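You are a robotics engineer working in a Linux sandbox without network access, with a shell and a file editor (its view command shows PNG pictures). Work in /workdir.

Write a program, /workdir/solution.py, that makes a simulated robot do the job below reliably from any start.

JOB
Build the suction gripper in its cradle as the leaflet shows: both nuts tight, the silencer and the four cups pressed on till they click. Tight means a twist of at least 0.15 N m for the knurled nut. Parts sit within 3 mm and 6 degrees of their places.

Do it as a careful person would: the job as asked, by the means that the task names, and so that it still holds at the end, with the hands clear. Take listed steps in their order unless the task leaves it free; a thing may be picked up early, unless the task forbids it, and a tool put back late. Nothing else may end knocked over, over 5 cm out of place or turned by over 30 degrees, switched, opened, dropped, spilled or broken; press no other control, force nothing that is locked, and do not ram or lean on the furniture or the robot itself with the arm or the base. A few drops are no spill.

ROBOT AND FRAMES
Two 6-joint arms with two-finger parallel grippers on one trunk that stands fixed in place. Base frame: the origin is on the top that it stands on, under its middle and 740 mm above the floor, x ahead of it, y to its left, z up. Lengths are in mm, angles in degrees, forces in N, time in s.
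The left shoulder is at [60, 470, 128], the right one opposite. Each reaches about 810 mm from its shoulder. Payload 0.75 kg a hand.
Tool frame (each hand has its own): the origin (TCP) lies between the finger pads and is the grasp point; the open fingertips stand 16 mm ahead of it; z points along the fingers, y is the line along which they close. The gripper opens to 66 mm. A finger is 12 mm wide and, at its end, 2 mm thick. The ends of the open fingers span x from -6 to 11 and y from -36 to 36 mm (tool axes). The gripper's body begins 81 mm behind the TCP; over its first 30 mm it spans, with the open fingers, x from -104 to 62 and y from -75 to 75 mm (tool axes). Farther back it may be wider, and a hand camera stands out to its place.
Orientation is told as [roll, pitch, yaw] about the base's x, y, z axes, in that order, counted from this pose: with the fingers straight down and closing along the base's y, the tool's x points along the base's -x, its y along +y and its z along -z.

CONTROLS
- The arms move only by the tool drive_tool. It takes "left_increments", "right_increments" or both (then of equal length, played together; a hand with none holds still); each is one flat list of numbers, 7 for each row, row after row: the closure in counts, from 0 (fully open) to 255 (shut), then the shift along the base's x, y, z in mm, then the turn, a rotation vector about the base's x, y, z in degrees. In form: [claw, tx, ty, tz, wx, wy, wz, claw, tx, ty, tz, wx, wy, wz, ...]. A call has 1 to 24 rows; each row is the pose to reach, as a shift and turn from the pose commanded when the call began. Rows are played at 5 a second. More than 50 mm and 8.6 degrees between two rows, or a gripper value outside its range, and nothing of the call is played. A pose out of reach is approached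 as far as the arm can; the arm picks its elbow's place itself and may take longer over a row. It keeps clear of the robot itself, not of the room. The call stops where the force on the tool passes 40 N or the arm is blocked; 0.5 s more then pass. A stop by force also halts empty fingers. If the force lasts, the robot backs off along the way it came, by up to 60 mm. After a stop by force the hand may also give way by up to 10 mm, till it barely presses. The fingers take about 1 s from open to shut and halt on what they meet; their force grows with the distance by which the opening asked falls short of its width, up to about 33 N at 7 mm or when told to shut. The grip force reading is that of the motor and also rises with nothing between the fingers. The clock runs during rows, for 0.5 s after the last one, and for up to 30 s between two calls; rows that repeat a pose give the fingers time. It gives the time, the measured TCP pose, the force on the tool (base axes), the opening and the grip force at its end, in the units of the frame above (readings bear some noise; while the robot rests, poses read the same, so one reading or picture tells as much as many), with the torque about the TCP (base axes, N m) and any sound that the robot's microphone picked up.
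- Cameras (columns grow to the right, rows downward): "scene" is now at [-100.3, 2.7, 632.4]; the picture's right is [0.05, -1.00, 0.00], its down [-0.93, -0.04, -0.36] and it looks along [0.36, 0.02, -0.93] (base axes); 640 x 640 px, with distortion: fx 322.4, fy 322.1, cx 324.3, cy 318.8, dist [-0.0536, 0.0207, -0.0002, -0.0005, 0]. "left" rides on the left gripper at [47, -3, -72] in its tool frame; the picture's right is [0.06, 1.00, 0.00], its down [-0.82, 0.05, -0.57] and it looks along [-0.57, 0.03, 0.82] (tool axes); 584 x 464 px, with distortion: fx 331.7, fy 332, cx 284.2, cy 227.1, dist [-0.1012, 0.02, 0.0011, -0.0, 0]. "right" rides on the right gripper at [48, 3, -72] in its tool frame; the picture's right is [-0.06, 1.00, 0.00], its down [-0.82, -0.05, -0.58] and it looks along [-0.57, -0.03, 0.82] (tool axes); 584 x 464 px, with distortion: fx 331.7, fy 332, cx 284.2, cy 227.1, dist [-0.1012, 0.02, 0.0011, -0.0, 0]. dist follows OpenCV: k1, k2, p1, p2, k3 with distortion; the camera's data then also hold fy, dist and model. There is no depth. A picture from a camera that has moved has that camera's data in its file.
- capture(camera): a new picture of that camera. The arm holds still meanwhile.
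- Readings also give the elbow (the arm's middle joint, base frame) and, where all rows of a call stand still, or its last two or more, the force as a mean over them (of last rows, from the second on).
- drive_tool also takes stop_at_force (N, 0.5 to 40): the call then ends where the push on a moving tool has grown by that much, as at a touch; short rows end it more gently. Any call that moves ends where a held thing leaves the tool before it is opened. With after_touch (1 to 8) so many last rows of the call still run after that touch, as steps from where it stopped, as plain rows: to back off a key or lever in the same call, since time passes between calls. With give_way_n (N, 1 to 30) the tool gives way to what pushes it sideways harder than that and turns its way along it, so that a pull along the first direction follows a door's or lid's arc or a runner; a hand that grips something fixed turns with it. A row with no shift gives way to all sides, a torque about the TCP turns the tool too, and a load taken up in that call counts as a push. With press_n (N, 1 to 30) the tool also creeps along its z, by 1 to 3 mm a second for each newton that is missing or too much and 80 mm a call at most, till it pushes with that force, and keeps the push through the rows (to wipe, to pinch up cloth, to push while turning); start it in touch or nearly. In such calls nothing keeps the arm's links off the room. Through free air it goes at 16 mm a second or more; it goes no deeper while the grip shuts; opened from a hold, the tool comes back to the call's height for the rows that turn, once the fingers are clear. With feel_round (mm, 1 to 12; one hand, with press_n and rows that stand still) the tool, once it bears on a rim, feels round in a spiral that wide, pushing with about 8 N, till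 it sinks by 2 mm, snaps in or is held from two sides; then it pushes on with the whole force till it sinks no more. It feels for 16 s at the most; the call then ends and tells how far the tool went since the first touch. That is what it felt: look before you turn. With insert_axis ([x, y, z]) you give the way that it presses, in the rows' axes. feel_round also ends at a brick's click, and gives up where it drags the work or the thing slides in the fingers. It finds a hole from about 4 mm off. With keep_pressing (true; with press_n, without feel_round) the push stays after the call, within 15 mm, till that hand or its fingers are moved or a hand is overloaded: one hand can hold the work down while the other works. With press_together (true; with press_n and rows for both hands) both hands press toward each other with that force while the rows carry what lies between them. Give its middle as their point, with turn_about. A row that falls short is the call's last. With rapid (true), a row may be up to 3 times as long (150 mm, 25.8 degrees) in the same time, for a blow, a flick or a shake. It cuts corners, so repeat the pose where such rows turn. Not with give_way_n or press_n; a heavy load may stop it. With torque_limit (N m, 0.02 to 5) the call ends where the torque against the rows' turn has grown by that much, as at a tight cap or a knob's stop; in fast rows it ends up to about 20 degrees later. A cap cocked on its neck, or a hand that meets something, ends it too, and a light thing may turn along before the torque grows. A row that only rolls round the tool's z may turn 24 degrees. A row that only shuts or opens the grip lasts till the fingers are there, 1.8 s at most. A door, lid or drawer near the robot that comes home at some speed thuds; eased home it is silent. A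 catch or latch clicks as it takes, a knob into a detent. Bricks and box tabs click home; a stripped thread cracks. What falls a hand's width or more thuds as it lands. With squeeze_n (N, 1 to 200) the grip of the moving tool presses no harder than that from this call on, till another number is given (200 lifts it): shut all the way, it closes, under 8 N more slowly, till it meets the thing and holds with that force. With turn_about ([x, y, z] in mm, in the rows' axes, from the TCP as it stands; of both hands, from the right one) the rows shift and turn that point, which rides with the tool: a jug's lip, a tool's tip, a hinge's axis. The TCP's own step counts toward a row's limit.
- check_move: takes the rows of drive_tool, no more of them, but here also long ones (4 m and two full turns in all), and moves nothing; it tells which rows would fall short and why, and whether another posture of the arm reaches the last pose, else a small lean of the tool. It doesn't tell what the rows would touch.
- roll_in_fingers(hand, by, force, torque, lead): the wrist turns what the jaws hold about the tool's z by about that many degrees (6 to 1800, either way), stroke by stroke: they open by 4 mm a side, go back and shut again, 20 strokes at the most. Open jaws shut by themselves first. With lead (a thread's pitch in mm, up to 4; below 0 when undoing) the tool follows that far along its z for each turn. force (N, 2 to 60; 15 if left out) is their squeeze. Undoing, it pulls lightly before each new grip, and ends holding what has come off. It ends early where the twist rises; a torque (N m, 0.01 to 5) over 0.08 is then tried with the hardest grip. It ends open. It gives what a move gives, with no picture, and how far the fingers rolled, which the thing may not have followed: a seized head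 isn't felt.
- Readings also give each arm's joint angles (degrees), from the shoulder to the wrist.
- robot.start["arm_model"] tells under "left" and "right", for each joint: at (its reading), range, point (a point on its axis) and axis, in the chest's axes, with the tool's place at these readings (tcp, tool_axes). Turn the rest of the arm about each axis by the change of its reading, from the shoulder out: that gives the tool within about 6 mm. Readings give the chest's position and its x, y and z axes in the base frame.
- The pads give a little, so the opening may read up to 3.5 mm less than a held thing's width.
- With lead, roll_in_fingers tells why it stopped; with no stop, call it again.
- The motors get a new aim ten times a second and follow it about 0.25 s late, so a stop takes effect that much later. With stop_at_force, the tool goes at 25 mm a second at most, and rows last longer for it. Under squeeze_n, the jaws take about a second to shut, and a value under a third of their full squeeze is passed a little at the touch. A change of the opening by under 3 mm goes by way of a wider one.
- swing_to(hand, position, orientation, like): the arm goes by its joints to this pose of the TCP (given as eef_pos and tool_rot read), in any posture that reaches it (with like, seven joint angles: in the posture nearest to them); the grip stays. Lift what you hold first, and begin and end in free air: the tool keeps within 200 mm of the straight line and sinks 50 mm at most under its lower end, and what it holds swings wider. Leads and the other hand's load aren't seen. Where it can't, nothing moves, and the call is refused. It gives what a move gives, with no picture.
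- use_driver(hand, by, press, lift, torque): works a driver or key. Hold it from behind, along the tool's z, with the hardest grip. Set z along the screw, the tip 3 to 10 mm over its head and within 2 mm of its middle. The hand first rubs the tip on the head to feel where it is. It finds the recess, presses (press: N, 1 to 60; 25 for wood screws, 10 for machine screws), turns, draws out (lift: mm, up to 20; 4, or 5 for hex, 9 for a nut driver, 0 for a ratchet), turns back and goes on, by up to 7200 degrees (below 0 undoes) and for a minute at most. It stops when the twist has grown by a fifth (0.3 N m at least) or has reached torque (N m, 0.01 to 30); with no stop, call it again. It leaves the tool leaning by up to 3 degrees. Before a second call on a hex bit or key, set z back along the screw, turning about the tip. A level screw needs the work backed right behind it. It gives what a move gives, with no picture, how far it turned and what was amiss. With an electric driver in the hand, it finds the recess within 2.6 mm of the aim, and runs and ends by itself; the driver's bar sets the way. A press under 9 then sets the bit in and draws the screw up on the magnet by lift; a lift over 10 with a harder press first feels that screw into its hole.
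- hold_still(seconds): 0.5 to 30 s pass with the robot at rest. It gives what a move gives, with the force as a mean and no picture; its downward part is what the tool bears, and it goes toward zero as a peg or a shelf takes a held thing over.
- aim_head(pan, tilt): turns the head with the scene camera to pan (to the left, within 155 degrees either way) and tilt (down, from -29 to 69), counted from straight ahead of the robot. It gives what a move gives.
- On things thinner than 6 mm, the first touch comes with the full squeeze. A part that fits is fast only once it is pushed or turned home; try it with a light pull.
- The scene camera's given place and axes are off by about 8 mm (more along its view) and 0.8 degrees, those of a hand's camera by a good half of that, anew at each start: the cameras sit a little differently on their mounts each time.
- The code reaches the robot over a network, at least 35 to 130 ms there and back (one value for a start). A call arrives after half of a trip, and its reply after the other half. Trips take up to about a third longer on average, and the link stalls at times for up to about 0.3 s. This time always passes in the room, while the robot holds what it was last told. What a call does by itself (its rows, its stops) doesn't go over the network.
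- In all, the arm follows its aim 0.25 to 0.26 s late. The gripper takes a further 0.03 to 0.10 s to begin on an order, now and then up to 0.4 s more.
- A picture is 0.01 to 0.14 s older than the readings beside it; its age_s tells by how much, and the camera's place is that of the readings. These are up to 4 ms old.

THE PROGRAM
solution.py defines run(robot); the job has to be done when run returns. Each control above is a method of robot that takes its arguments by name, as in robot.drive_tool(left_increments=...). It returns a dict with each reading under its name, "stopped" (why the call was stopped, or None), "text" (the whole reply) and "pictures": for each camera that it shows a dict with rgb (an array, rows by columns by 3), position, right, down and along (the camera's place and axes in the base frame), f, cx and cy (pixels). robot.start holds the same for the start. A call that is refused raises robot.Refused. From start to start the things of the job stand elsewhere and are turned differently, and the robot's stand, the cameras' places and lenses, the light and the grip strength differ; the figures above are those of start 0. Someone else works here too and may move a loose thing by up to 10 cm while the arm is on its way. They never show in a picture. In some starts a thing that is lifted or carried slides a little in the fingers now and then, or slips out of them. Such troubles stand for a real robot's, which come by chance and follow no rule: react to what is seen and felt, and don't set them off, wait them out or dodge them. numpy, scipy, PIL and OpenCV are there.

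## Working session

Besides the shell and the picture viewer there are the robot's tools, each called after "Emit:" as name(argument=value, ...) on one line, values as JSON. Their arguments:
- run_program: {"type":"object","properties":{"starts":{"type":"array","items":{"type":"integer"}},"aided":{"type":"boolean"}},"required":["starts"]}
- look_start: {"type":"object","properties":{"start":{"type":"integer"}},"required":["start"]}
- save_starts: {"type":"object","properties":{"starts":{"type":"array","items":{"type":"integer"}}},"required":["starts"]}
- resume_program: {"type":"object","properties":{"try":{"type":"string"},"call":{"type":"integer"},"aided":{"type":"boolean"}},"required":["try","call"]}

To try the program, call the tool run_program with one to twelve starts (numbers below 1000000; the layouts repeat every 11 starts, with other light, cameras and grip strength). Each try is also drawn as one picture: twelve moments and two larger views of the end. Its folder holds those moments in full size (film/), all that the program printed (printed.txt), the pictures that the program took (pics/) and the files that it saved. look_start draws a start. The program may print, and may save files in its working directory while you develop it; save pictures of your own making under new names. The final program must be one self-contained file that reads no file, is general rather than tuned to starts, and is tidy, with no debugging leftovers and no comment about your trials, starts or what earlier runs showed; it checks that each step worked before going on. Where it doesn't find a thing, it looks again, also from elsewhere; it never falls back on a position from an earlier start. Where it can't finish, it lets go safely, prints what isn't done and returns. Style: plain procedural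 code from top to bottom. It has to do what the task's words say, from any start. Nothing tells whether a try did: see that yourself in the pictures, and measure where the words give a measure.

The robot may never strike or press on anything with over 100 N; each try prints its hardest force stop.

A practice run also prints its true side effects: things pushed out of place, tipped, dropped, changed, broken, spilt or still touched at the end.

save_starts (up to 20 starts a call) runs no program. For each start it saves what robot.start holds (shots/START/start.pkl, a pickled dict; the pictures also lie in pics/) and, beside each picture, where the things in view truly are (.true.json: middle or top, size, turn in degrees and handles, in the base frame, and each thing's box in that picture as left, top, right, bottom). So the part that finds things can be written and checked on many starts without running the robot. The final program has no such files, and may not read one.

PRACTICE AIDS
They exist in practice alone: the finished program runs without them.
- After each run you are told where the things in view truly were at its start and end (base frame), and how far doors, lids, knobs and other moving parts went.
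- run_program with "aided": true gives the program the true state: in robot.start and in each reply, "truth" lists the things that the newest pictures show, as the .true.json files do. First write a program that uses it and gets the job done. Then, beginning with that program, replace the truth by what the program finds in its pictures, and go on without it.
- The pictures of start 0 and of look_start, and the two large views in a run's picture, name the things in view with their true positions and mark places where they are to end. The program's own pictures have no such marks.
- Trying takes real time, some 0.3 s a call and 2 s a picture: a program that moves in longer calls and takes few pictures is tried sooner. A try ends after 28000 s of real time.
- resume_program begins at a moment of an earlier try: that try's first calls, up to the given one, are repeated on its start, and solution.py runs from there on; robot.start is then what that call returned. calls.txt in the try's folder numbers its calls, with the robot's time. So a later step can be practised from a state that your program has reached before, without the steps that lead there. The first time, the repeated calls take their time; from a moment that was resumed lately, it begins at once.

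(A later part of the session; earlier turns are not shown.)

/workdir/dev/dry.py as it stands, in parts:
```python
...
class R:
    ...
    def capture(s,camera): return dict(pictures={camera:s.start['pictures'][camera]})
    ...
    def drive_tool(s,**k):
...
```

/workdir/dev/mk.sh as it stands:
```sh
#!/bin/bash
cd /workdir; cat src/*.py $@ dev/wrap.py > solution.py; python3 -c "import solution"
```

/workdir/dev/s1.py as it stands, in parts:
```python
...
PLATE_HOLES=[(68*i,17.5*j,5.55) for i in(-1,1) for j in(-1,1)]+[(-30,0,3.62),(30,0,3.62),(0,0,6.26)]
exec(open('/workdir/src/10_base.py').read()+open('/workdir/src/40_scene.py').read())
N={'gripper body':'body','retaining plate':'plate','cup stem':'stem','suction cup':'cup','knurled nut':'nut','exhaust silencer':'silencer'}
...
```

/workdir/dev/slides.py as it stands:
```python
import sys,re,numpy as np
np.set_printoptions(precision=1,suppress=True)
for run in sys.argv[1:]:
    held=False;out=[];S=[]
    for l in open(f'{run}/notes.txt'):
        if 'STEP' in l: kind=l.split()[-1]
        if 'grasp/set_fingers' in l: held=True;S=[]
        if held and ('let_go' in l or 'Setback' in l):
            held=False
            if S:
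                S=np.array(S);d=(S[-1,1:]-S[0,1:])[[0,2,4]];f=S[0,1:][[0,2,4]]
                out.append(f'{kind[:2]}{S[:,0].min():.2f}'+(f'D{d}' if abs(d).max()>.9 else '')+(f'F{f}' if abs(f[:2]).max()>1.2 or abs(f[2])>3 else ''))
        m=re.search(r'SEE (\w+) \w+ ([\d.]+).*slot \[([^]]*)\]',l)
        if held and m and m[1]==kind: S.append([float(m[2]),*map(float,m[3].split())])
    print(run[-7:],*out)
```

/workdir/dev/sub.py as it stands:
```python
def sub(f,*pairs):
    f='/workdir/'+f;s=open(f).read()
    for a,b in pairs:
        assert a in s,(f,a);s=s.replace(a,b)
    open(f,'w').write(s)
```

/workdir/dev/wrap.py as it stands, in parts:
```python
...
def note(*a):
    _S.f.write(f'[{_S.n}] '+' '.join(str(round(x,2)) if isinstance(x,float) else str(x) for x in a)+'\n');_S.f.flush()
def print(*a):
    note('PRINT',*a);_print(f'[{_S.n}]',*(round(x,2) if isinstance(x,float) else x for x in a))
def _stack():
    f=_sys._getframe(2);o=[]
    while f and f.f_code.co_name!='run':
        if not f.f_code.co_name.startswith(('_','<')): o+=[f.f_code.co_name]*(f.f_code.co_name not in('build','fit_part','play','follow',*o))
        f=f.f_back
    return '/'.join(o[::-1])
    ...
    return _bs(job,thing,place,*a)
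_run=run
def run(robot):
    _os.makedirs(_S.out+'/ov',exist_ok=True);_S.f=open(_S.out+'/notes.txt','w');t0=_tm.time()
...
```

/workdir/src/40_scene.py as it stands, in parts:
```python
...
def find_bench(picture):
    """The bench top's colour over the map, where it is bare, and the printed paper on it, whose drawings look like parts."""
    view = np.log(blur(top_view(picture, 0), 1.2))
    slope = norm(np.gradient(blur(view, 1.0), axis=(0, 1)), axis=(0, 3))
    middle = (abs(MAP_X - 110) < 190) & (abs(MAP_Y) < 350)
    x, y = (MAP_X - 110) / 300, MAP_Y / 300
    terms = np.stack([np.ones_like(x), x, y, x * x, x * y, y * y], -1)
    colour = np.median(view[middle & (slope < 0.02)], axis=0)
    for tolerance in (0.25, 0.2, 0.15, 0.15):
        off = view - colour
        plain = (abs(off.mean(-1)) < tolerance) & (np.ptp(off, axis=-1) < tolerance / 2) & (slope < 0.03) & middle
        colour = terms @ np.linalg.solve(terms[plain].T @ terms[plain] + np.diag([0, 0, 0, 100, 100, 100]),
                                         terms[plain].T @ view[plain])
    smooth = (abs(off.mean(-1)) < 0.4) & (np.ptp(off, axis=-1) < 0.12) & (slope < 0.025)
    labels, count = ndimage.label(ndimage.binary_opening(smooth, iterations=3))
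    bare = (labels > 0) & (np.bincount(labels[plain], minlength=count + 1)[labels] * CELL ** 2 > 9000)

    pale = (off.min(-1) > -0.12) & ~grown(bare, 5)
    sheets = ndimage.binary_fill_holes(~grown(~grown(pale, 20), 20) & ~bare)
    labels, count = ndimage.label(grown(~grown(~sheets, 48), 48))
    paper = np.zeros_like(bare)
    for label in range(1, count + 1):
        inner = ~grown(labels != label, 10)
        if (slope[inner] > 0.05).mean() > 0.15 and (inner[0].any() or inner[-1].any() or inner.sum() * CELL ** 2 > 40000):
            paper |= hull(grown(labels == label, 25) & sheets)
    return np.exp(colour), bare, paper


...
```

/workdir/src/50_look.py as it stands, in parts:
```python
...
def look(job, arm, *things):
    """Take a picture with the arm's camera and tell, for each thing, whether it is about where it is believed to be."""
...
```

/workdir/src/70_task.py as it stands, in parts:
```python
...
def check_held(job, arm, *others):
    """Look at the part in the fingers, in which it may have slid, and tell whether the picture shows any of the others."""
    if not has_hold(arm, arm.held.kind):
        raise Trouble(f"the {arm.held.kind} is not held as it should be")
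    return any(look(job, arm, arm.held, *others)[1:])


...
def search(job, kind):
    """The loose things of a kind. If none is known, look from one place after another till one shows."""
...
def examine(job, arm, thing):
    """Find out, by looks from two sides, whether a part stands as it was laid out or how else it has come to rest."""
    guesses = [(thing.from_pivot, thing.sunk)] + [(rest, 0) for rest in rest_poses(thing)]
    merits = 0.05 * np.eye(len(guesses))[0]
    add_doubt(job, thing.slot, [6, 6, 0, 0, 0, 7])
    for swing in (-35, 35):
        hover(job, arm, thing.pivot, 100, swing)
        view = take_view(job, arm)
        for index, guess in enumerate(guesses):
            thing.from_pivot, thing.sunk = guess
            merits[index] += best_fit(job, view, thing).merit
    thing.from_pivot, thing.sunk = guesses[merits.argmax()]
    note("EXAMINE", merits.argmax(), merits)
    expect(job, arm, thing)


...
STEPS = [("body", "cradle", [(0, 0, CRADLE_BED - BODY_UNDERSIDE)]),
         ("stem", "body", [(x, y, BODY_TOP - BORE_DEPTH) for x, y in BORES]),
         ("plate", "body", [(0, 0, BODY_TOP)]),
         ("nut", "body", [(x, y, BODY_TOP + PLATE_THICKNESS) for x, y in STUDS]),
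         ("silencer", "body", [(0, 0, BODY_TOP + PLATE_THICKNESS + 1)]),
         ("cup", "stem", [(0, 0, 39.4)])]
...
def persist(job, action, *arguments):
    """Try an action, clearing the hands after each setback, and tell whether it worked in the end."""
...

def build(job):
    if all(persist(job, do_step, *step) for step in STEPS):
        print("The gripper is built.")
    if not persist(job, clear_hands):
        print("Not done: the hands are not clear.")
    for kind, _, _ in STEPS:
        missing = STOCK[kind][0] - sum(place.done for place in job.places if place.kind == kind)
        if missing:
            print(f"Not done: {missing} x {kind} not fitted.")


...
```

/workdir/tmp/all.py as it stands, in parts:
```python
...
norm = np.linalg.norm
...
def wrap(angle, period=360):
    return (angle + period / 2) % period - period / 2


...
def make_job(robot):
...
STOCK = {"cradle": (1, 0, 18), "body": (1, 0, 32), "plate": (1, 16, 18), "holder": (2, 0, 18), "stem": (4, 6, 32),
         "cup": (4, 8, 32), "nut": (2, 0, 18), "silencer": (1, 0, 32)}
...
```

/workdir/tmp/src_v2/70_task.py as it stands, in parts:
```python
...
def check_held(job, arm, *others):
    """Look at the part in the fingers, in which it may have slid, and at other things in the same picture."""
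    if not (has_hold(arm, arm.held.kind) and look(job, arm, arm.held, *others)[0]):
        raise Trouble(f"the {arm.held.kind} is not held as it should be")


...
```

```bash
cd /workdir && cat > tmp/x.py <<'P'
def run(robot):
    def go(z,n):
        r=robot.drive_tool(left_increments=[v for i in range(n) for v in (255,0,0,z*min(1,(i+1)/min(n,3)),0,0,0)],squeeze_n=14);print(r['time_s'],r['left_eef_pos'],r['left_width'],r['left_grasp_force'],r['stopped'],r.get('heard'))
        p=robot.capture(camera='scene');print([(t['centre'],t['tilt'],t['yaw']) for t in p['truth'] if 'body' in t['name']])
        return r['stopped']
    for z in (10,10,10,10,10,-10,-10,-10):
        if go(z,1): break
    go(0,3)
P
dev/mk.sh tmp/x.py && echo OK
```

```text
OK
```

Emit:
resume_program(try="023_start4", call=37, aided=true)

```text
start 4: the program ran to its end; ended at 67 s after 6 calls; force stops 0; side effects: none; picture: runs/025_start4/film.png
truly, at the start (base frame, mm): gripper body middle [12.0, 159.0, 27.0], turned -64.0 degrees; retaining plate middle [189.0, 214.0, 19.0], turned -94.0 degrees; cup stem middle [31.0, -178.0, 30.0], turned -84.0 degrees; cup stem middle [36.0, -222.0, 30.0], turned -84.0 degrees; cup stem middle [41.0, -267.0, 30.0], turned -84.0 degrees; cup stem middle [45.0, -312.0, 30.0], turned -84.0 degrees; suction cup middle [127.0, -219.0, 20.0], turned -91.0 degrees; suction cup middle [127.0, -267.0, 20.0], turned -91.0 degrees; suction cup middle [126.0, -315.0, 20.0], turned -91.0 degrees; suction cup middle [125.0, -363.0, 20.0], turned -91.0 degrees; knurled nut middle [207.0, -212.0, 10.0], turned -88.0 degrees; knurled nut middle [310.0, -284.0, 10.0], turned -61.0 degrees; exhaust silencer middle [240.0, -340.0, 15.0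], turned -63.0 degrees; price list book middle [500.0, -470.0, 8.0], turned -96.0 degrees; black antistatic tote middle [500.0, 380.0, 28.0], turned -92.0 degrees; cup holder middle [126.0, -291.0, 7.0], turned -91.0 degrees
truly, at the end (base frame, mm): gripper body middle [88.0, 209.0, 25.0], turned -58.0 degrees; retaining plate middle [189.0, 215.0, 19.0], turned -93.0 degrees; cup stem middle [31.0, -178.0, 30.0], turned -84.0 degrees; cup stem middle [36.0, -222.0, 30.0], turned -84.0 degrees; cup stem middle [41.0, -267.0, 30.0], turned -84.0 degrees; cup stem middle [45.0, -312.0, 30.0], turned -84.0 degrees; suction cup middle [127.0, -219.0, 20.0], turned -91.0 degrees; suction cup middle [127.0, -267.0, 20.0], turned -91.0 degrees; suction cup middle [126.0, -315.0, 20.0], turned -91.0 degrees; suction cup middle [125.0, -363.0, 20.0], turned -91.0 degrees; knurled nut middle [207.0, -212.0, 10.0], turned -88.0 degrees; knurled nut middle [310.0, -284.0, 10.0], turned -61.0 degrees; exhaust silencer middle [240.0, -340.0, 15.0], turned -63.0 degrees; plate rest middle [189.0, 214.0, 8.0], turned -4.0 degrees; price list book middle [500.0, -470.0, 8.0], turned -96.0 degrees; cup holder middle [126.0, -291.0, 7.0], turned -91.0 degrees
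[1] 64.8 [6.0, 149.3, 100.2] 45.2 0.1 None None
[2] [([90.0, 211.0, 26.0], 153, -58.0)]
[3] 65.6 [5.2, 147.4, 103.1] 27.9 0.1 stopped in row 1 (left hand): the held thing left the tool; the commanded pose is now the measured one None
[4] [([88.0, 209.0, 25.0], 149, -58.0)]
[5] 66.9 [5.5, 147.7, 102.1] 3.8 0.0 None None
[6] [([88.0, 209.0, 25.0], 149, -58.0)]
calls 6 robot s 66.9 real s 7
```

```bash
cd /workdir && grep -ho "'heard': '[^']*'" runs/023_*/notes.txt | sort | uniq -c; python3 - <<'P'
import re,glob
for f in sorted(glob.glob('runs/023_*/notes.txt')):
    L=open(f).read().split('\n');out=[]
    for i,l in enumerate(L):
        if '/tighten/' in l:
            g=lambda l:(float(re.search(r' T (\S+)',l)[1]),float(re.search(r', (\S+)\] F',l)[1]))
            if '/tighten/' not in L[i-1]: out.append(f'| {g(L[i-1])[0]}:');y0=g(L[i-1])[1]
            out.append(f'{g(l)[0]}')
            if '/tighten/' not in L[i+1]: out.append(f'({g(l)[1]-y0:.0f}°) rel {g(L[i+1])[0]}')
    print(f[14:16],*out)
P
```

```text
     55 'heard': 'snap'
      1 'heard': 'thud, thud'
25 | 0.0: 0.28 0.29 0.3 (-7°) rel -0.05 | 0.01: 0.32 (-1°) rel 0.04
26 | 0.02: 0.25 0.29 0.35 (-7°) rel 0.03 | 0.01: 0.25 0.29 0.33 (-7°) rel 0.01
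32 | 0.02: 0.15 0.18 0.26 0.34 (-10°) rel -0.04 | 0.02: 0.09 0.14 0.14 0.13 0.17 0.22 0.23 0.29 0.33 (-25°) rel 0.0
33 | 0.0: 0.15 0.18 0.19 0.15 0.21 0.27 0.25 0.28 0.31 (-25°) rel -0.08 | 0.02: 0.06 0.13 0.15 0.19 0.16 0.17 0.21 0.23 0.3 (-25°) rel -0.08
34 | -0.07: 0.05 0.07 0.08 0.08 0.11 0.2 0.2 0.22 0.26 0.22 0.18 0.2 0.21 0.34 (-40°) rel -0.04 | -0.01: 0.28 0.34 (-4°) rel -0.03
35 | -0.01: 0.07 0.14 0.2 0.15 0.25 0.27 0.26 0.27 0.3 (-25°) rel -0.01 | -0.06: 0.11 0.18 0.19 0.15 0.2 0.19 0.19 0.24 0.28 0.3 (-28°) rel -0.08
38 | 0.0: 0.28 0.33 (-4°) rel -0.07 | -0.01: 0.2 0.26 0.3 (-7°) rel -0.03
39 | -0.04: 0.3 (-1°) rel -0.05 | -0.03: 0.08 0.11 0.17 0.23 0.24 0.29 0.29 0.38 (-21°) rel -0.11
4/
40 | -0.03: 0.24 0.22 0.08 0.24 0.25 0.35 (-16°) rel -0.05 | 0.0: 0.2 0.25 0.32 (-7°) rel 0.0
42 | -0.02: 0.15 0.16 0.12 0.05 0.24 0.23 0.29 0.28 0.3 (-25°) rel 0.01 | 0.02: 0.11 0.19 0.21 0.24 0.24 0.31 (-16°) rel 0.02
8/ | -0.05: 0.29 0.24 0.21 0.16 0.22 0.37 (-15°) rel 0.07 | -0.03: 0.12 0.27 0.27 0.28 0.31 (-12°) rel -0.03
```

```bash
cd /workdir && PYTHONPATH=dev python3 - <<'P'
from sub import sub
s=open('src/70_task.py').read()
i=s.index('def build(job):')
s=s[:i]+'''def report(job):
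    missing = {kind: STOCK[kind][0] - sum(place.done for place in job.places if place.kind == kind) for kind, _, _ in STEPS}
    if any(missing.values()):
        print("Not done. Still to be fitted:", ", ".join(f"{count} x {kind}" for kind, count in missing.items() if count))
    else:
        print("The gripper is built.")


def run(robot):
    job = make_job(robot)
    if persist(job, find_cradle):
        for step in STEPS:
            if not persist(job, do_step, *step):
                break
    if not persist(job, clear_hands):
        print("Not done: the hands are not clear.")
    report(job)
'''
open('src/70_task.py','w').write(s)
sub('src/70_task.py',('''    note("EXAMINE", merits.argmax(), merits)\n''',''),
('''in which it may have slid, and tell whether the picture shows any of the others."""''','''in which it may have slid, and at other things in the same picture."""'''),
('''    return any(look(job, arm, arm.held, *others)[1:])''','''    look(job, arm, arm.held, *others)'''))
sub('src/40_scene.py',("np.diag([0, 0, 0, 100, 100, 100])","np.diag([1e-6] * 3 + [100] * 3)"))
sub('dev/wrap.py',("_run=run\n","""def build(job):
    all(persist(job,do_step,*s) for s in STEPS);persist(job,clear_hands);report(job)
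_run=run
"""),("not in('build',","not in('persist','do_step','build',"))
P
dev/mk.sh && python3 dev/dry.py "[0]" | tail -2 && echo BUILD OK
```

```text
[612] The gripper is built.
calls 612 robot s 0.0 real s 20
BUILD OK
```

Emit:
run_program(starts=[34,43,44,45,46,47,48,49,50,51,52,53], aided=true)

```text
start 34: the program ran to its end; ended at 1207 s after 696 calls; force stops 0; side effects: none; picture: runs/026_start34/film.png
truly, at the start (base frame, mm): gripper body middle [56.0, 191.0, 27.0], turned -111.0 degrees; retaining plate middle [201.0, 228.0, 19.0], turned -82.0 degrees; cup stem middle [-17.0, -136.0, 30.0], turned -73.0 degrees; cup stem middle [-4.0, -179.0, 30.0], turned -73.0 degrees; cup stem middle [9.0, -222.0, 30.0], turned -73.0 degrees; cup stem middle [23.0, -265.0, 30.0], turned -73.0 degrees; suction cup middle [141.0, -156.0, 20.0], turned -94.0 degrees; suction cup middle [137.0, -204.0, 20.0], turned -94.0 degrees; suction cup middle [134.0, -252.0, 20.0], turned -94.0 degrees; suction cup middle [131.0, -300.0, 20.0], turned -94.0 degrees; knurled nut middle [170.0, -96.0, 10.0], turned -93.0 degrees; knurled nut middle [236.0, -92.0, 10.0], turned -75.0 degrees; exhaust silencer middle [74.0, -205.0, 15.0], turned -87.0 degrees; black antistatic tote middle [500.0, 480.0, 28.0], turned -92.0 degrees; plate rest middle [201.0, 228.0, 8.0], turned 8.0 degrees; price list book middle [500.0, -370.0, 8.0], turned -96.0 degrees
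truly, at the end (base frame, mm): gripper body middle [135.0, 50.0, 39.0], turned -90.0 degrees; retaining plate middle [135.0, 50.0, 55.0], turned -90.0 degrees; cup stem middle [152.0, 118.0, 66.0], turned -18.0 degrees; cup stem middle [117.0, 117.0, 66.0], turned -76.0 degrees; cup stem middle [152.0, -18.0, 66.0], turned -98.0 degrees; cup stem middle [117.0, -18.0, 66.0], turned -92.0 degrees; suction cup middle [152.0, 118.0, 94.0], turned -59.0 degrees; suction cup middle [117.0, 117.0, 94.0], turned -54.0 degrees; suction cup middle [152.0, -18.0, 94.0], turned -87.0 degrees; suction cup middle [117.0, -18.0, 94.0], turned -65.0 degrees; knurled nut middle [135.0, 20.0, 68.0], turned 143.0 degrees; knurled nut middle [135.0, 80.0, 68.0], turned -83.0 degrees; exhaust silencer middle [135.0, 50.0, 74.0], turned -92.0 degrees; black antistatic tote middle [500.0, 480.0, 28.0], turned -92.0 degrees; price list book middle [500.0, -370.0, 8.0], turned -96.0 degrees; plate rest middle [201.0, 228.0, 8.0], turned 9.0 degrees
[696] The gripper is built.
calls 696 robot s 1207.4 real s 1477

start 43: the program ran to its end; ended at 1270 s after 723 calls; force stops 0; side effects: none; picture: runs/026_start43/film.png
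truly, at the start (base frame, mm): gripper body middle [56.0, 256.0, 27.0], turned -64.0 degrees; retaining plate middle [171.0, 297.0, 19.0], turned -86.0 degrees; cup stem middle [51.0, -101.0, 30.0], turned -95.0 degrees; cup stem middle [47.0, -145.0, 30.0], turned -95.0 degrees; cup stem middle [44.0, -190.0, 30.0], turned -95.0 degrees; cup stem middle [40.0, -235.0, 30.0], turned -95.0 degrees; suction cup middle [116.0, -162.0, 20.0], turned -82.0 degrees; suction cup middle [122.0, -210.0, 20.0], turned -82.0 degrees; suction cup middle [129.0, -257.0, 20.0], turned -82.0 degrees; suction cup middle [135.0, -305.0, 20.0], turned -82.0 degrees; knurled nut middle [151.0, -104.0, 10.0], turned -91.0 degrees; knurled nut middle [225.0, -213.0, 10.0], turned -87.0 degrees; exhaust silencer middle [241.0, -275.0, 15.0], turned -63.0 degrees; black antistatic tote middle [500.0, 480.0, 28.0], turned -92.0 degrees; price list book middle [500.0, -370.0, 8.0], turned -96.0 degrees; black antistatic tote middle [500.0, -740.0, 28.0], turned -86.0 degrees
truly, at the end (base frame, mm): gripper body middle [135.0, 50.0, 39.0], turned -90.0 degrees; retaining plate middle [135.0, 50.0, 55.0], turned -90.0 degrees; cup stem middle [152.0, 118.0, 66.0], turned -105.0 degrees; cup stem middle [117.0, 118.0, 66.0], turned -101.0 degrees; cup stem middle [152.0, -18.0, 66.0], turned -108.0 degrees; cup stem middle [117.0, -18.0, 66.0], turned -106.0 degrees; suction cup middle [152.0, 118.0, 94.0], turned -143.0 degrees; suction cup middle [117.0, 118.0, 94.0], turned -59.0 degrees; suction cup middle [152.0, -18.0, 94.0], turned -17.0 degrees; suction cup middle [117.0, -18.0, 94.0], turned -65.0 degrees; knurled nut middle [135.0, 80.0, 68.0], turned -72.0 degrees; knurled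 nut middle [135.0, 20.0, 68.0], turned -145.0 degrees; exhaust silencer middle [135.0, 50.0, 74.0], turned -30.0 degrees; black antistatic tote middle [500.0, 480.0, 28.0], turned -92.0 degrees; price list book middle [500.0, -370.0, 8.0], turned -96.0 degrees; plate rest middle [171.0, 297.0, 8.0], turned 4.0 degrees
[723] The gripper is built.
calls 723 robot s 1270.3 real s 1530

start 44: the program ran to its end; ended at 1112 s after 669 calls; force stops 0; side effects: none; picture: runs/026_start44/film.png
truly, at the start (base frame, mm): gripper body middle [256.0, -176.0, 27.0], turned 102.0 degrees; retaining plate middle [143.0, -211.0, 19.0], turned 94.0 degrees; cup stem middle [266.0, 143.0, 30.0], turned 116.0 degrees; cup stem middle [246.0, 184.0, 30.0], turned 116.0 degrees; cup stem middle [227.0, 224.0, 30.0], turned 116.0 degrees; cup stem middle [208.0, 265.0, 30.0], turned 116.0 degrees; suction cup middle [143.0, 191.0, 20.0], turned 93.0 degrees; suction cup middle [141.0, 239.0, 20.0], turned 93.0 degrees; suction cup middle [138.0, 287.0, 20.0], turned 93.0 degrees; suction cup middle [135.0, 334.0, 20.0], turned 93.0 degrees; knurled nut middle [-15.0, 96.0, 10.0], turned 123.0 degrees; knurled nut middle [22.0, 206.0, 10.0], turned 111.0 degrees; exhaust silencer middle [7.0, 263.0, 15.0], turned 98.0 degrees; stem holder middle [237.0, 204.0, 8.0], turned 116.0 degrees; cup holder middle [139.0, 263.0, 7.0], turned 93.0 degrees
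truly, at the end (base frame, mm): gripper body middle [115.0, 0.0, 39.0], turned 90.0 degrees; retaining plate middle [115.0, 0.0, 55.0], turned 90.0 degrees; cup stem middle [132.0, -68.0, 66.0], turned 104.0 degrees; cup stem middle [97.0, -68.0, 66.0], turned 85.0 degrees; suction cup middle [132.0, -68.0, 94.0], turned 54.0 degrees; suction cup middle [97.0, -68.0, 94.0], turned 61.0 degrees; suction cup middle [133.0, 68.0, 94.0], turned 4.0 degrees; suction cup middle [98.0, 68.0, 94.0], turned 146.0 degrees; knurled nut middle [115.0, -30.0, 68.0], turned 62.0 degrees; knurled nut middle [115.0, 30.0, 68.0], turned 104.0 degrees; exhaust silencer middle [115.0, 0.0, 74.0], turned 119.0 degrees; stem holder middle [235.0, 207.0, 8.0], turned 115.0 degrees; cup holder middle [139.0, 264.0, 7.0], turned 93.0 degrees; plate rest middle [143.0, -211.0, 8.0], turned -176.0 degrees
[669] The gripper is built.
calls 669 robot s 1111.7 real s 1369

start 45: the program ran to its end; ended at 1232 s after 727 calls; force stops 0; side effects: none; picture: runs/026_start45/film.png
truly, at the start (base frame, mm): gripper body middle [56.0, 191.0, 27.0], turned -111.0 degrees; retaining plate middle [201.0, 228.0, 19.0], turned -82.0 degrees; cup stem middle [-17.0, -136.0, 30.0], turned -73.0 degrees; cup stem middle [-4.0, -179.0, 30.0], turned -73.0 degrees; cup stem middle [9.0, -222.0, 30.0], turned -73.0 degrees; cup stem middle [23.0, -265.0, 30.0], turned -73.0 degrees; suction cup middle [141.0, -156.0, 20.0], turned -94.0 degrees; suction cup middle [137.0, -204.0, 20.0], turned -94.0 degrees; suction cup middle [134.0, -252.0, 20.0], turned -94.0 degrees; suction cup middle [131.0, -300.0, 20.0], turned -94.0 degrees; knurled nut middle [170.0, -96.0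, 10.0], turned -93.0 degrees; knurled nut middle [236.0, -92.0, 10.0], turned -75.0 degrees; exhaust silencer middle [74.0, -205.0, 15.0], turned -87.0 degrees; black antistatic tote middle [500.0, 480.0, 28.0], turned -92.0 degrees; price list book middle [500.0, -370.0, 8.0], turned -96.0 degrees; cup holder middle [136.0, -228.0, 7.0], turned -94.0 degrees
truly, at the end (base frame, mm): gripper body middle [135.0, 50.0, 39.0], turned -90.0 degrees; retaining plate middle [135.0, 49.0, 55.0], turned -90.0 degrees; cup stem middle [152.0, 117.0, 66.0], turned -111.0 degrees; cup stem middle [117.0, 117.0, 66.0], turned -106.0 degrees; cup stem middle [152.0, -19.0, 66.0], turned -98.0 degrees; cup stem middle [117.0, -19.0, 66.0], turned -89.0 degrees; suction cup middle [152.0, 117.0, 94.0], turned -60.0 degrees; suction cup middle [117.0, 117.0, 94.0], turned -53.0 degrees; suction cup middle [152.0, -19.0, 94.0], turned -12.0 degrees; suction cup middle [117.0, -19.0, 94.0], turned -138.0 degrees; knurled nut middle [135.0, 20.0, 68.0], turned 103.0 degrees; knurled nut middle [135.0, 80.0, 68.0], turned -86.0 degrees; exhaust silencer middle [135.0, 50.0, 74.0], turned -91.0 degrees; black antistatic tote middle [500.0, 480.0, 28.0], turned -92.0 degrees; price list book middle [500.0, -370.0, 8.0], turned -96.0 degrees; plate rest middle [201.0, 228.0, 8.0], turned 8.0 degrees
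[727] The gripper is built.
calls 727 robot s 1231.9 real s 1486

start 46: the program ran to its end; ended at 1195 s after 743 calls; force stops 0; side effects: none; picture: runs/026_start46/film.png
truly, at the start (base frame, mm): gripper body middle [235.0, -185.0, 27.0], turned 74.0 degrees; retaining plate middle [-1.0, -172.0, 19.0], turned 73.0 degrees; cup stem middle [207.0, 196.0, 30.0], turned 82.0 degrees; cup stem middle [214.0, 241.0, 30.0], turned 82.0 degrees; cup stem middle [220.0, 285.0, 30.0], turned 82.0 degrees; cup stem middle [226.0, 330.0, 30.0], turned 82.0 degrees; suction cup middle [110.0, 205.0, 20.0], turned 85.0 degrees; suction cup middle [114.0, 252.0, 20.0], turned 85.0 degrees; suction cup middle [118.0, 300.0, 20.0], turned 85.0 degrees; suction cup middle [123.0, 348.0, 20.0], turned 85.0 degrees; knurled nut middle [28.0, 131.0, 10.0], turned 102.0 degrees; knurled nut middle [-67.0, 175.0, 10.0], turned 52.0 degrees; exhaust silencer middle [8.0, 240.0, 15.0], turned 77.0 degrees; stem holder middle [217.0, 263.0, 8.0], turned 82.0 degrees; cup holder middle [116.0, 276.0, 7.0], turned 85.0 degrees
truly, at the end (base frame, mm): gripper body middle [115.0, 0.0, 39.0], turned 90.0 degrees; retaining plate middle [115.0, 0.0, 55.0], turned 90.0 degrees; cup stem middle [132.0, -68.0, 66.0], turned 33.0 degrees; cup stem middle [97.0, -68.0, 66.0], turned 18.0 degrees; cup stem middle [133.0, 68.0, 66.0], turned 53.0 degrees; suction cup middle [132.0, -68.0, 94.0], turned 51.0 degrees; suction cup middle [97.0, -68.0, 94.0], turned -46.0 degrees; suction cup middle [133.0, 68.0, 94.0], turned 44.0 degrees; suction cup middle [98.0, 68.0, 94.0], turned 151.0 degrees; knurled nut middle [115.0, -30.0, 68.0], turned 60.0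 degrees; knurled nut middle [115.0, 30.0, 68.0], turned -44.0 degrees; exhaust silencer middle [115.0, 0.0, 74.0], turned 96.0 degrees; stem holder middle [214.0, 268.0, 8.0], turned 82.0 degrees; cup holder middle [115.0, 280.0, 7.0], turned 85.0 degrees
[743] The gripper is built.
calls 743 robot s 1195.4 real s 1461

start 47: the program ran to its end; ended at 1163 s after 683 calls; force stops 0; side effects: none; picture: runs/026_start47/film.png
truly, at the start (base frame, mm): gripper body middle [71.0, 280.0, 27.0], turned -85.0 degrees; retaining plate middle [152.0, 256.0, 19.0], turned -96.0 degrees; cup stem middle [41.0, -160.0, 30.0], turned -117.0 degrees; cup stem middle [20.0, -200.0, 30.0], turned -117.0 degrees; cup stem middle [0.0, -240.0, 30.0], turned -117.0 degrees; cup stem middle [-21.0, -280.0, 30.0], turned -117.0 degrees; suction cup middle [119.0, -150.0, 20.0], turned -90.0 degrees; suction cup middle [119.0, -198.0, 20.0], turned -90.0 degrees; suction cup middle [120.0, -246.0, 20.0], turned -90.0 degrees; suction cup middle [120.0, -294.0, 20.0], turned -90.0 degrees; knurled nut middle [184.0, -126.0, 10.0], turned -94.0 degrees; knurled nut middle [101.0, -98.0, 10.0], turned -82.0 degrees; exhaust silencer middle [231.0, -284.0, 15.0], turned -113.0 degrees; black antistatic tote middle [500.0, 480.0, 28.0], turned -92.0 degrees; price list book middle [500.0, -370.0, 8.0], turned -96.0 degrees; black antistatic tote middle [500.0, -740.0, 28.0], turned -86.0 degrees
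truly, at the end (base frame, mm): gripper body middle [135.0, 50.0, 39.0], turned -90.0 degrees; retaining plate middle [135.0, 50.0, 55.0], turned -90.0 degrees; cup stem middle [153.0, 118.0, 66.0], turned -122.0 degrees; cup stem middle [118.0, 118.0, 66.0], turned -123.0 degrees; cup stem middle [152.0, -18.0, 66.0], turned -144.0 degrees; cup stem middle [117.0, -18.0, 66.0], turned -150.0 degrees; suction cup middle [153.0, 118.0, 94.0], turned -58.0 degrees; suction cup middle [118.0, 118.0, 94.0], turned -53.0 degrees; suction cup middle [152.0, -18.0, 94.0], turned -11.0 degrees; suction cup middle [117.0, -18.0, 94.0], turned -61.0 degrees; knurled nut middle [135.0, 20.0, 68.0], turned -104.0 degrees; knurled nut middle [135.0, 80.0, 68.0], turned -103.0 degrees; exhaust silencer middle [135.0, 50.0, 74.0], turned -78.0 degrees; black antistatic tote middle [500.0, 480.0, 28.0], turned -92.0 degrees; price list book middle [500.0, -370.0, 8.0], turned -96.0 degrees; plate rest middle [152.0, 256.0, 8.0], turned -6.0 degrees
[683] The gripper is built.
calls 683 robot s 1163.3 real s 1436

start 48: the program ran to its end; ended at 1102 s after 691 calls; force stops 0; side effects: none; picture: runs/026_start48/film.png
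truly, at the start (base frame, mm): gripper body middle [12.0, 159.0, 27.0], turned -64.0 degrees; retaining plate middle [189.0, 214.0, 19.0], turned -94.0 degrees; cup stem middle [31.0, -178.0, 30.0], turned -84.0 degrees; cup stem middle [36.0, -222.0, 30.0], turned -84.0 degrees; cup stem middle [41.0, -267.0, 30.0], turned -84.0 degrees; cup stem middle [45.0, -312.0, 30.0], turned -84.0 degrees; suction cup middle [127.0, -219.0, 20.0], turned -91.0 degrees; suction cup middle [127.0, -267.0, 20.0], turned -91.0 degrees; suction cup middle [126.0, -315.0, 20.0], turned -91.0 degrees; suction cup middle [125.0, -363.0, 20.0], turned -91.0 degrees; knurled nut middle [207.0, -212.0, 10.0], turned -88.0 degrees; knurled nut middle [310.0, -284.0, 10.0], turned -61.0 degrees; exhaust silencer middle [240.0, -340.0, 15.0], turned -63.0 degrees; price list book middle [500.0, -470.0, 8.0], turned -96.0 degrees; black antistatic tote middle [500.0, 380.0, 28.0], turned -92.0 degrees; cup holder middle [126.0, -291.0, 7.0], turned -91.0 degrees
truly, at the end (base frame, mm): gripper body middle [135.0, -50.0, 39.0], turned -90.0 degrees; retaining plate middle [135.0, -51.0, 55.0], turned -90.0 degrees; cup stem middle [153.0, 17.0, 66.0], turned -101.0 degrees; cup stem middle [118.0, 18.0, 66.0], turned -101.0 degrees; cup stem middle [152.0, -119.0, 66.0], turned -103.0 degrees; cup stem middle [117.0, -118.0, 66.0], turned -101.0 degrees; suction cup middle [153.0, 17.0, 94.0], turned -88.0 degrees; suction cup middle [118.0, 18.0, 94.0], turned 42.0 degrees; suction cup middle [152.0, -119.0, 94.0], turned -82.0 degrees; suction cup middle [117.0, -118.0, 94.0], turned -144.0 degrees; knurled nut middle [135.0, -80.0, 68.0], turned -101.0 degrees; knurled nut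 middle [135.0, -20.0, 68.0], turned -101.0 degrees; exhaust silencer middle [135.0, -50.0, 74.0], turned -19.0 degrees; price list book middle [500.0, -470.0, 8.0], turned -96.0 degrees; black antistatic tote middle [500.0, 380.0, 28.0], turned -92.0 degrees; cup holder middle [127.0, -291.0, 7.0], turned -91.0 degrees
[691] The gripper is built.
calls 691 robot s 1101.7 real s 1397

start 49: the program ran to its end; ended at 1192 s after 691 calls; force stops 0; side effects: none; picture: runs/026_start49/film.png
truly, at the start (base frame, mm): gripper body middle [203.0, -218.0, 27.0], turned 86.0 degrees; retaining plate middle [28.0, -165.0, 19.0], turned 94.0 degrees; cup stem middle [245.0, 33.0, 30.0], turned 96.0 degrees; cup stem middle [240.0, 77.0, 30.0], turned 96.0 degrees; cup stem middle [236.0, 122.0, 30.0], turned 96.0 degrees; cup stem middle [231.0, 167.0, 30.0], turned 96.0 degrees; suction cup middle [110.0, 100.0, 20.0], turned 89.0 degrees; suction cup middle [111.0, 148.0, 20.0], turned 89.0 degrees; suction cup middle [112.0, 196.0, 20.0], turned 89.0 degrees; suction cup middle [113.0, 244.0, 20.0], turned 89.0 degrees; knurled nut middle [-41.0, 130.0, 10.0], turned 119.0 degrees; knurled nut middle [11.0, 219.0, 10.0], turned 120.0 degrees; exhaust silencer middle [171.0, 127.0, 15.0], turned 122.0 degrees; stem holder middle [238.0, 100.0, 8.0], turned 96.0 degrees; cup holder middle [112.0, 172.0, 7.0], turned 89.0 degrees; plate rest middle [28.0, -165.0, 8.0], turned -176.0 degrees
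truly, at the end (base frame, mm): gripper body middle [115.0, -50.0, 39.0], turned 90.0 degrees; retaining plate middle [115.0, -49.0, 55.0], turned 90.0 degrees; cup stem middle [132.0, -118.0, 66.0], turned 79.0 degrees; cup stem middle [97.0, -118.0, 66.0], turned 88.0 degrees; suction cup middle [132.0, -118.0, 94.0], turned 104.0 degrees; suction cup middle [97.0, -118.0, 94.0], turned 39.0 degrees; suction cup middle [133.0, 18.0, 94.0], turned 13.0 degrees; suction cup middle [98.0, 18.0, 94.0], turned 66.0 degrees; knurled nut middle [115.0, -80.0, 68.0], turned 87.0 degrees; knurled nut middle [115.0, -20.0, 68.0], turned 91.0 degrees; exhaust silencer middle [115.0, -50.0, 74.0], turned 112.0 degrees; cup holder middle [111.0, 175.0, 7.0], turned 89.0 degrees; stem holder middle [236.0, 107.0, 8.0], turned 96.0 degrees
[691] The gripper is built.
calls 691 robot s 1191.7 real s 1443

start 50: the program ran to its end; ended at 1125 s after 665 calls; force stops 0; side effects: none; picture: runs/026_start50/film.png
truly, at the start (base frame, mm): gripper body middle [175.0, -203.0, 27.0], turned 97.0 degrees; retaining plate middle [22.0, -158.0, 19.0], turned 95.0 degrees; cup stem middle [257.0, 114.0, 30.0], turned 110.0 degrees; cup stem middle [241.0, 156.0, 30.0], turned 110.0 degrees; cup stem middle [226.0, 198.0, 30.0], turned 110.0 degrees; cup stem middle [210.0, 241.0, 30.0], turned 110.0 degrees; suction cup middle [121.0, 185.0, 20.0], turned 94.0 degrees; suction cup middle [117.0, 233.0, 20.0], turned 94.0 degrees; suction cup middle [114.0, 281.0, 20.0], turned 94.0 degrees; suction cup middle [110.0, 329.0, 20.0], turned 94.0 degrees; knurled nut middle [103.0, 136.0, 10.0], turned 81.0 degrees; knurled nut middle [-4.0, 201.0,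 10.0], turned 87.0 degrees; exhaust silencer middle [60.0, 195.0, 15.0], turned 84.0 degrees; stem holder middle [234.0, 177.0, 8.0], turned 110.0 degrees; cup holder middle [116.0, 257.0, 7.0], turned 94.0 degrees
truly, at the end (base frame, mm): gripper body middle [115.0, 0.0, 39.0], turned 90.0 degrees; retaining plate middle [115.0, 1.0, 55.0], turned 90.0 degrees; cup stem middle [133.0, -68.0, 66.0], turned 103.0 degrees; cup stem middle [98.0, -68.0, 66.0], turned 82.0 degrees; suction cup middle [133.0, -68.0, 94.0], turned 60.0 degrees; suction cup middle [98.0, -68.0, 94.0], turned 70.0 degrees; suction cup middle [133.0, 68.0, 94.0], turned 88.0 degrees; suction cup middle [98.0, 68.0, 94.0], turned 140.0 degrees; knurled nut middle [115.0, -30.0, 68.0], turned -74.0 degrees; knurled nut middle [115.0, 30.0, 68.0], turned 33.0 degrees; exhaust silencer middle [115.0, 0.0, 74.0], turned 91.0 degrees; cup holder middle [115.0, 263.0, 7.0], turned 94.0 degrees; stem holder middle [231.0, 182.0, 8.0], turned 110.0 degrees
[665] The gripper is built.
calls 665 robot s 1125.0 real s 1414

start 51: the program ran to its end; ended at 1195 s after 712 calls; force stops 0; side effects: none; picture: runs/026_start51/film.png
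truly, at the start (base frame, mm): gripper body middle [19.0, 223.0, 27.0], turned -67.0 degrees; retaining plate middle [146.0, 290.0, 19.0], turned -76.0 degrees; cup stem middle [1.0, -149.0, 30.0], turned -72.0 degrees; cup stem middle [15.0, -192.0, 30.0], turned -72.0 degrees; cup stem middle [29.0, -235.0, 30.0], turned -72.0 degrees; cup stem middle [43.0, -277.0, 30.0], turned -72.0 degrees; suction cup middle [132.0, -136.0, 20.0], turned -95.0 degrees; suction cup middle [128.0, -184.0, 20.0], turned -95.0 degrees; suction cup middle [124.0, -232.0, 20.0], turned -95.0 degrees; suction cup middle [119.0, -280.0, 20.0], turned -95.0 degrees; knurled nut middle [208.0, -145.0, 10.0], turned -62.0 degrees; knurled nut middle [205.0, -193.0, 10.0], turned -83.0 degrees; exhaust silencer middle [227.0, -292.0, 15.0], turned -69.0 degrees; black antistatic tote middle [500.0, 480.0, 28.0], turned -92.0 degrees; cup holder middle [126.0, -208.0, 7.0], turned -95.0 degrees; leaflet middle [365.0, -17.0, 133.0], turned -87.0 degrees
truly, at the end (base frame, mm): gripper body middle [135.0, 50.0, 39.0], turned -90.0 degrees; retaining plate middle [135.0, 50.0, 55.0], turned -90.0 degrees; cup stem middle [152.0, 118.0, 66.0], turned -92.0 degrees; cup stem middle [117.0, 118.0, 66.0], turned -26.0 degrees; cup stem middle [152.0, -18.0, 66.0], turned -90.0 degrees; cup stem middle [117.0, -18.0, 66.0], turned -84.0 degrees; suction cup middle [152.0, 118.0, 94.0], turned -153.0 degrees; suction cup middle [117.0, 118.0, 94.0], turned -58.0 degrees; suction cup middle [152.0, -18.0, 94.0], turned -17.0 degrees; suction cup middle [117.0, -18.0, 94.0], turned -71.0 degrees; knurled nut middle [135.0, 80.0, 68.0], turned -63.0 degrees; knurled nut middle [135.0,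 20.0, 68.0], turned 142.0 degrees; exhaust silencer middle [135.0, 50.0, 74.0], turned -65.0 degrees; black antistatic tote middle [500.0, 480.0, 28.0], turned -92.0 degrees; price list book middle [500.0, -370.0, 8.0], turned -96.0 degrees; plate rest middle [145.0, 290.0, 8.0], turned 14.0 degrees
[712] The gripper is built.
calls 712 robot s 1194.7 real s 1432

start 52: the program ran to its end; ended at 1201 s after 701 calls; force stops 0; side effects: none; picture: runs/026_start52/film.png
truly, at the start (base frame, mm): gripper body middle [45.0, 241.0, 27.0], turned -93.0 degrees; retaining plate middle [188.0, 322.0, 19.0], turned -95.0 degrees; cup stem middle [43.0, -165.0, 30.0], turned -110.0 degrees; cup stem middle [27.0, -208.0, 30.0], turned -110.0 degrees; cup stem middle [12.0, -250.0, 30.0], turned -110.0 degrees; cup stem middle [-3.0, -292.0, 30.0], turned -110.0 degrees; suction cup middle [108.0, -134.0, 20.0], turned -85.0 degrees; suction cup middle [112.0, -182.0, 20.0], turned -85.0 degrees; suction cup middle [116.0, -230.0, 20.0], turned -85.0 degrees; suction cup middle [120.0, -278.0, 20.0], turned -85.0 degrees; knurled nut middle [230.0, -53.0, 10.0], turned -115.0 degrees; knurled nut middle [176.0, -191.0, 10.0], turned -99.0 degrees; exhaust silencer middle [293.0, -175.0, 15.0], turned -126.0 degrees; black antistatic tote middle [500.0, 480.0, 28.0], turned -92.0 degrees; price list book middle [500.0, -370.0, 8.0], turned -96.0 degrees; black antistatic tote middle [500.0, -740.0, 28.0], turned -86.0 degrees
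truly, at the end (base frame, mm): gripper body middle [135.0, 50.0, 39.0], turned -90.0 degrees; retaining plate middle [135.0, 49.0, 55.0], turned -90.0 degrees; cup stem middle [152.0, 117.0, 66.0], turned -105.0 degrees; cup stem middle [117.0, 117.0, 66.0], turned -152.0 degrees; cup stem middle [152.0, -19.0, 66.0], turned -130.0 degrees; cup stem middle [117.0, -19.0, 66.0], turned -135.0 degrees; suction cup middle [152.0, 117.0, 94.0], turned -55.0 degrees; suction cup middle [117.0, 117.0, 94.0], turned -50.0 degrees; suction cup middle [152.0, -19.0, 94.0], turned -23.0 degrees; suction cup middle [117.0, -19.0, 94.0], turned -75.0 degrees; knurled nut middle [135.0, 80.0, 68.0], turned -147.0 degrees; knurled nut middle [135.0, 20.0, 68.0], turned -163.0 degrees; exhaust silencer middle [135.0, 50.0, 74.0], turned -78.0 degrees; black antistatic tote middle [500.0, 480.0, 28.0], turned -92.0 degrees; plate rest middle [188.0, 322.0, 8.0], turned -5.0 degrees; price list book middle [500.0, -370.0, 8.0], turned -96.0 degrees
[701] The gripper is built.
calls 701 robot s 1200.5 real s 1479

start 53: the program ran to its end; ended at 1198 s after 715 calls; force stops 0; side effects: none; picture: runs/026_start53/film.png
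truly, at the start (base frame, mm): gripper body middle [209.0, -189.0, 27.0], turned 92.0 degrees; retaining plate middle [91.0, -249.0, 19.0], turned 113.0 degrees; cup stem middle [256.0, 186.0, 30.0], turned 92.0 degrees; cup stem middle [254.0, 231.0, 30.0], turned 92.0 degrees; cup stem middle [253.0, 276.0, 30.0], turned 92.0 degrees; cup stem middle [252.0, 321.0, 30.0], turned 92.0 degrees; suction cup middle [114.0, 200.0, 20.0], turned 80.0 degrees; suction cup middle [122.0, 247.0, 20.0], turned 80.0 degrees; suction cup middle [131.0, 294.0, 20.0], turned 80.0 degrees; suction cup middle [139.0, 342.0, 20.0], turned 80.0 degrees; knurled nut middle [63.0, 140.0, 10.0], turned 124.0 degrees; knurled nut middle [-7.0, 112.0, 10.0], turned 76.0 degrees; exhaust silencer middle [26.0, 247.0, 15.0], turned 59.0 degrees; stem holder middle [254.0, 254.0, 8.0], turned 92.0 degrees; cup holder middle [127.0, 271.0, 7.0], turned 80.0 degrees; plate rest middle [91.0, -249.0, 8.0], turned -157.0 degrees
truly, at the end (base frame, mm): gripper body middle [115.0, 0.0, 39.0], turned 90.0 degrees; retaining plate middle [115.0, 1.0, 55.0], turned 90.0 degrees; cup stem middle [132.0, -68.0, 66.0], turned 34.0 degrees; cup stem middle [97.0, -68.0, 66.0], turned 12.0 degrees; cup stem middle [133.0, 68.0, 66.0], turned 56.0 degrees; suction cup middle [132.0, -68.0, 94.0], turned 61.0 degrees; suction cup middle [97.0, -68.0, 94.0], turned 70.0 degrees; suction cup middle [133.0, 68.0, 94.0], turned 67.0 degrees; suction cup middle [98.0, 68.0, 94.0], turned 113.0 degrees; knurled nut middle [115.0, 30.0, 68.0], turned 104.0 degrees; knurled nut middle [115.0, -30.0, 68.0], turned -29.0 degrees; exhaust silencer middle [115.0, 0.0, 74.0], turned 75.0 degrees; stem holder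 middle [252.0, 255.0, 8.0], turned 91.0 degrees; cup holder middle [126.0, 275.0, 7.0], turned 80.0 degrees; plate rest middle [91.0, -249.0, 8.0], turned -157.0 degrees
[715] The gripper is built.
calls 715 robot s 1198.3 real s 1485
```

```bash
cd /workdir && cat > dev/margins.py <<'P'
import sys,re,numpy as np,collections as C
sh=C.defaultdict(list);st=C.defaultdict(list);fm=C.defaultdict(list);ins=C.defaultdict(list)
for run in sys.argv[1:]:
    kind=None;ctx=''
    for l in open(run+'/notes.txt'):
        n=run.split('start')[-1]+':'+l[1:l.find(']')]
        if 'STEP' in l: kind=l.split()[-1]
        m=re.search(r'\]\s+(\S+) [lr] \[.* F (\[.*?\])',l)
        if m:
            ctx=m[1].split('/')[0]+('/grasp' if 'grasp' in m[1] else '');fm[kind,ctx].append((round(np.linalg.norm(eval(m[2]))),n))
        m=re.search(r'SEE (\w+) (\w+) ([\d.]+)',l)
        if m: sh[m[1],ctx].append((float(m[3]),n+('!' if m[2]=='MISS' else '')))
        m=re.search(r'SETTLE (\d+)',l)
        if m: st[kind,ctx].append((int(m[1]),n))
        m=re.search(r'INSPECT (\w+) (\S+)',l)
        if m: ins[m[1]].append(float(m[2]))
for k,v in sorted(sh.items()):
    if min(v)[0]<.62: print('share',*k,*[f'{a}@{b}' for a,b in sorted(v)[:3]])
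print('settle',*[f'{k[0]}/{k[1]} {a}@{b}' for k,v in st.items() for a,b in v if a>11])
print('force',*[f'{k[0]}/{k[1]} {max(v)[0]}@{max(v)[1]}' for k,v in fm.items() if max(v)[0]>17])
print('inspect',*[f'{k} {min(v)}..{max(v)}' for k,v in ins.items()])
P
python3 dev/margins.py runs/026_*; python3 dev/slides.py runs/026_* | grep -o "^start[0-9]*\|[a-z][a-z]0\.[0-9]*[DF]\[[^]]*\]" | tr '\n' ' ' | sed 's/  */ /g'; python3 - <<'P'
import cv2,numpy as np,glob
a=cv2.imread('runs/026_start51/pics/000_scene.png');b=cv2.imread(sorted(glob.glob('runs/026_start51/pics/*_right.png'))[-1])
a=cv2.resize(a[90:300,200:460],None,fx=3.2,fy=3.2,interpolation=cv2.INTER_CUBIC);b=cv2.resize(b,(int(584*a.shape[0]/464),a.shape[0]))
cv2.imwrite('tmp/a.png',np.hstack([a,b]))
P
```

```text
share body carry 0.0@34:271! 0.0@43:268! 0.0@44:235!
share cradle carry 0.0@34:40! 0.0@43:38! 0.0@44:38!
share nut carry 0.54@43:432 0.56@49:412 0.56@51:430
share nut fetch/grasp 0.34@47:293 0.57@50:267 0.63@45:300
share nut insert 0.58@43:442 0.58@44:406 0.62@45:311
share silencer fetch/grasp 0.55@49:517 0.58@51:525 0.61@45:525
share silencer insert 0.49@34:540 0.71@45:545 0.73@44:510
share stem carry 0.0@46:713! 0.0@48:669! 0.57@45:89
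share stem fetch/grasp 0.61@48:190 0.63@44:183 0.64@50:179
share stem insert 0.58@45:97 0.58@49:179 0.6@43:93
share stem inspect 0.0@34:684! 0.0@43:677! 0.0@43:711!
settle body/insert 14@47:55 stem/fetch/grasp 14@49:123 stem/insert 14@43:142 stem/insert 14@46:136 stem/insert 14@51:184 stem/insert 14@52:143 stem/insert 14@52:224 stem/insert 13@53:167 plate/insert 14@48:259 plate/insert 12@51:281 nut/fetch/grasp 14@47:288 nut/insert 12@43:322 nut/insert 14@45:428 nut/screw_down 14@34:346 silencer/insert 12@45:544 cup/insert 14@45:626 cup/insert 14@46:600 cup/insert 14@51:691 cup/insert 13@52:610
force stem/inspect 18@47:221 cup/inspect 23@52:696
inspect body -0.96..0.01 stem -1.84..0.42 plate -0.93..0.65 nut -1.05..0.66 silencer 0.07..0.69 cup 0.07..1.53
start34 start43 start44 nu0.67D[-0.2 0.1 2.2] nu0.58D[-0.1 -0. 2.2] start45 start46 start47 start48 st0.71F[ 0. -3. 0.6] nu0.65D[-0. -1.5 0.5] cu0.87D[ 0.1 1.7 -0.3] cu0.86D[0.2 1.7 0.9] start49 start50 start51 start52 bo0.95D[-0.1 -3.7 0.1] pl0.71F[ 0.2 -1.2 -0.1] cu0.69D[0.1 2.6 0. ] start53 cu0.89D[-0. 2.5 -0.1] 
```

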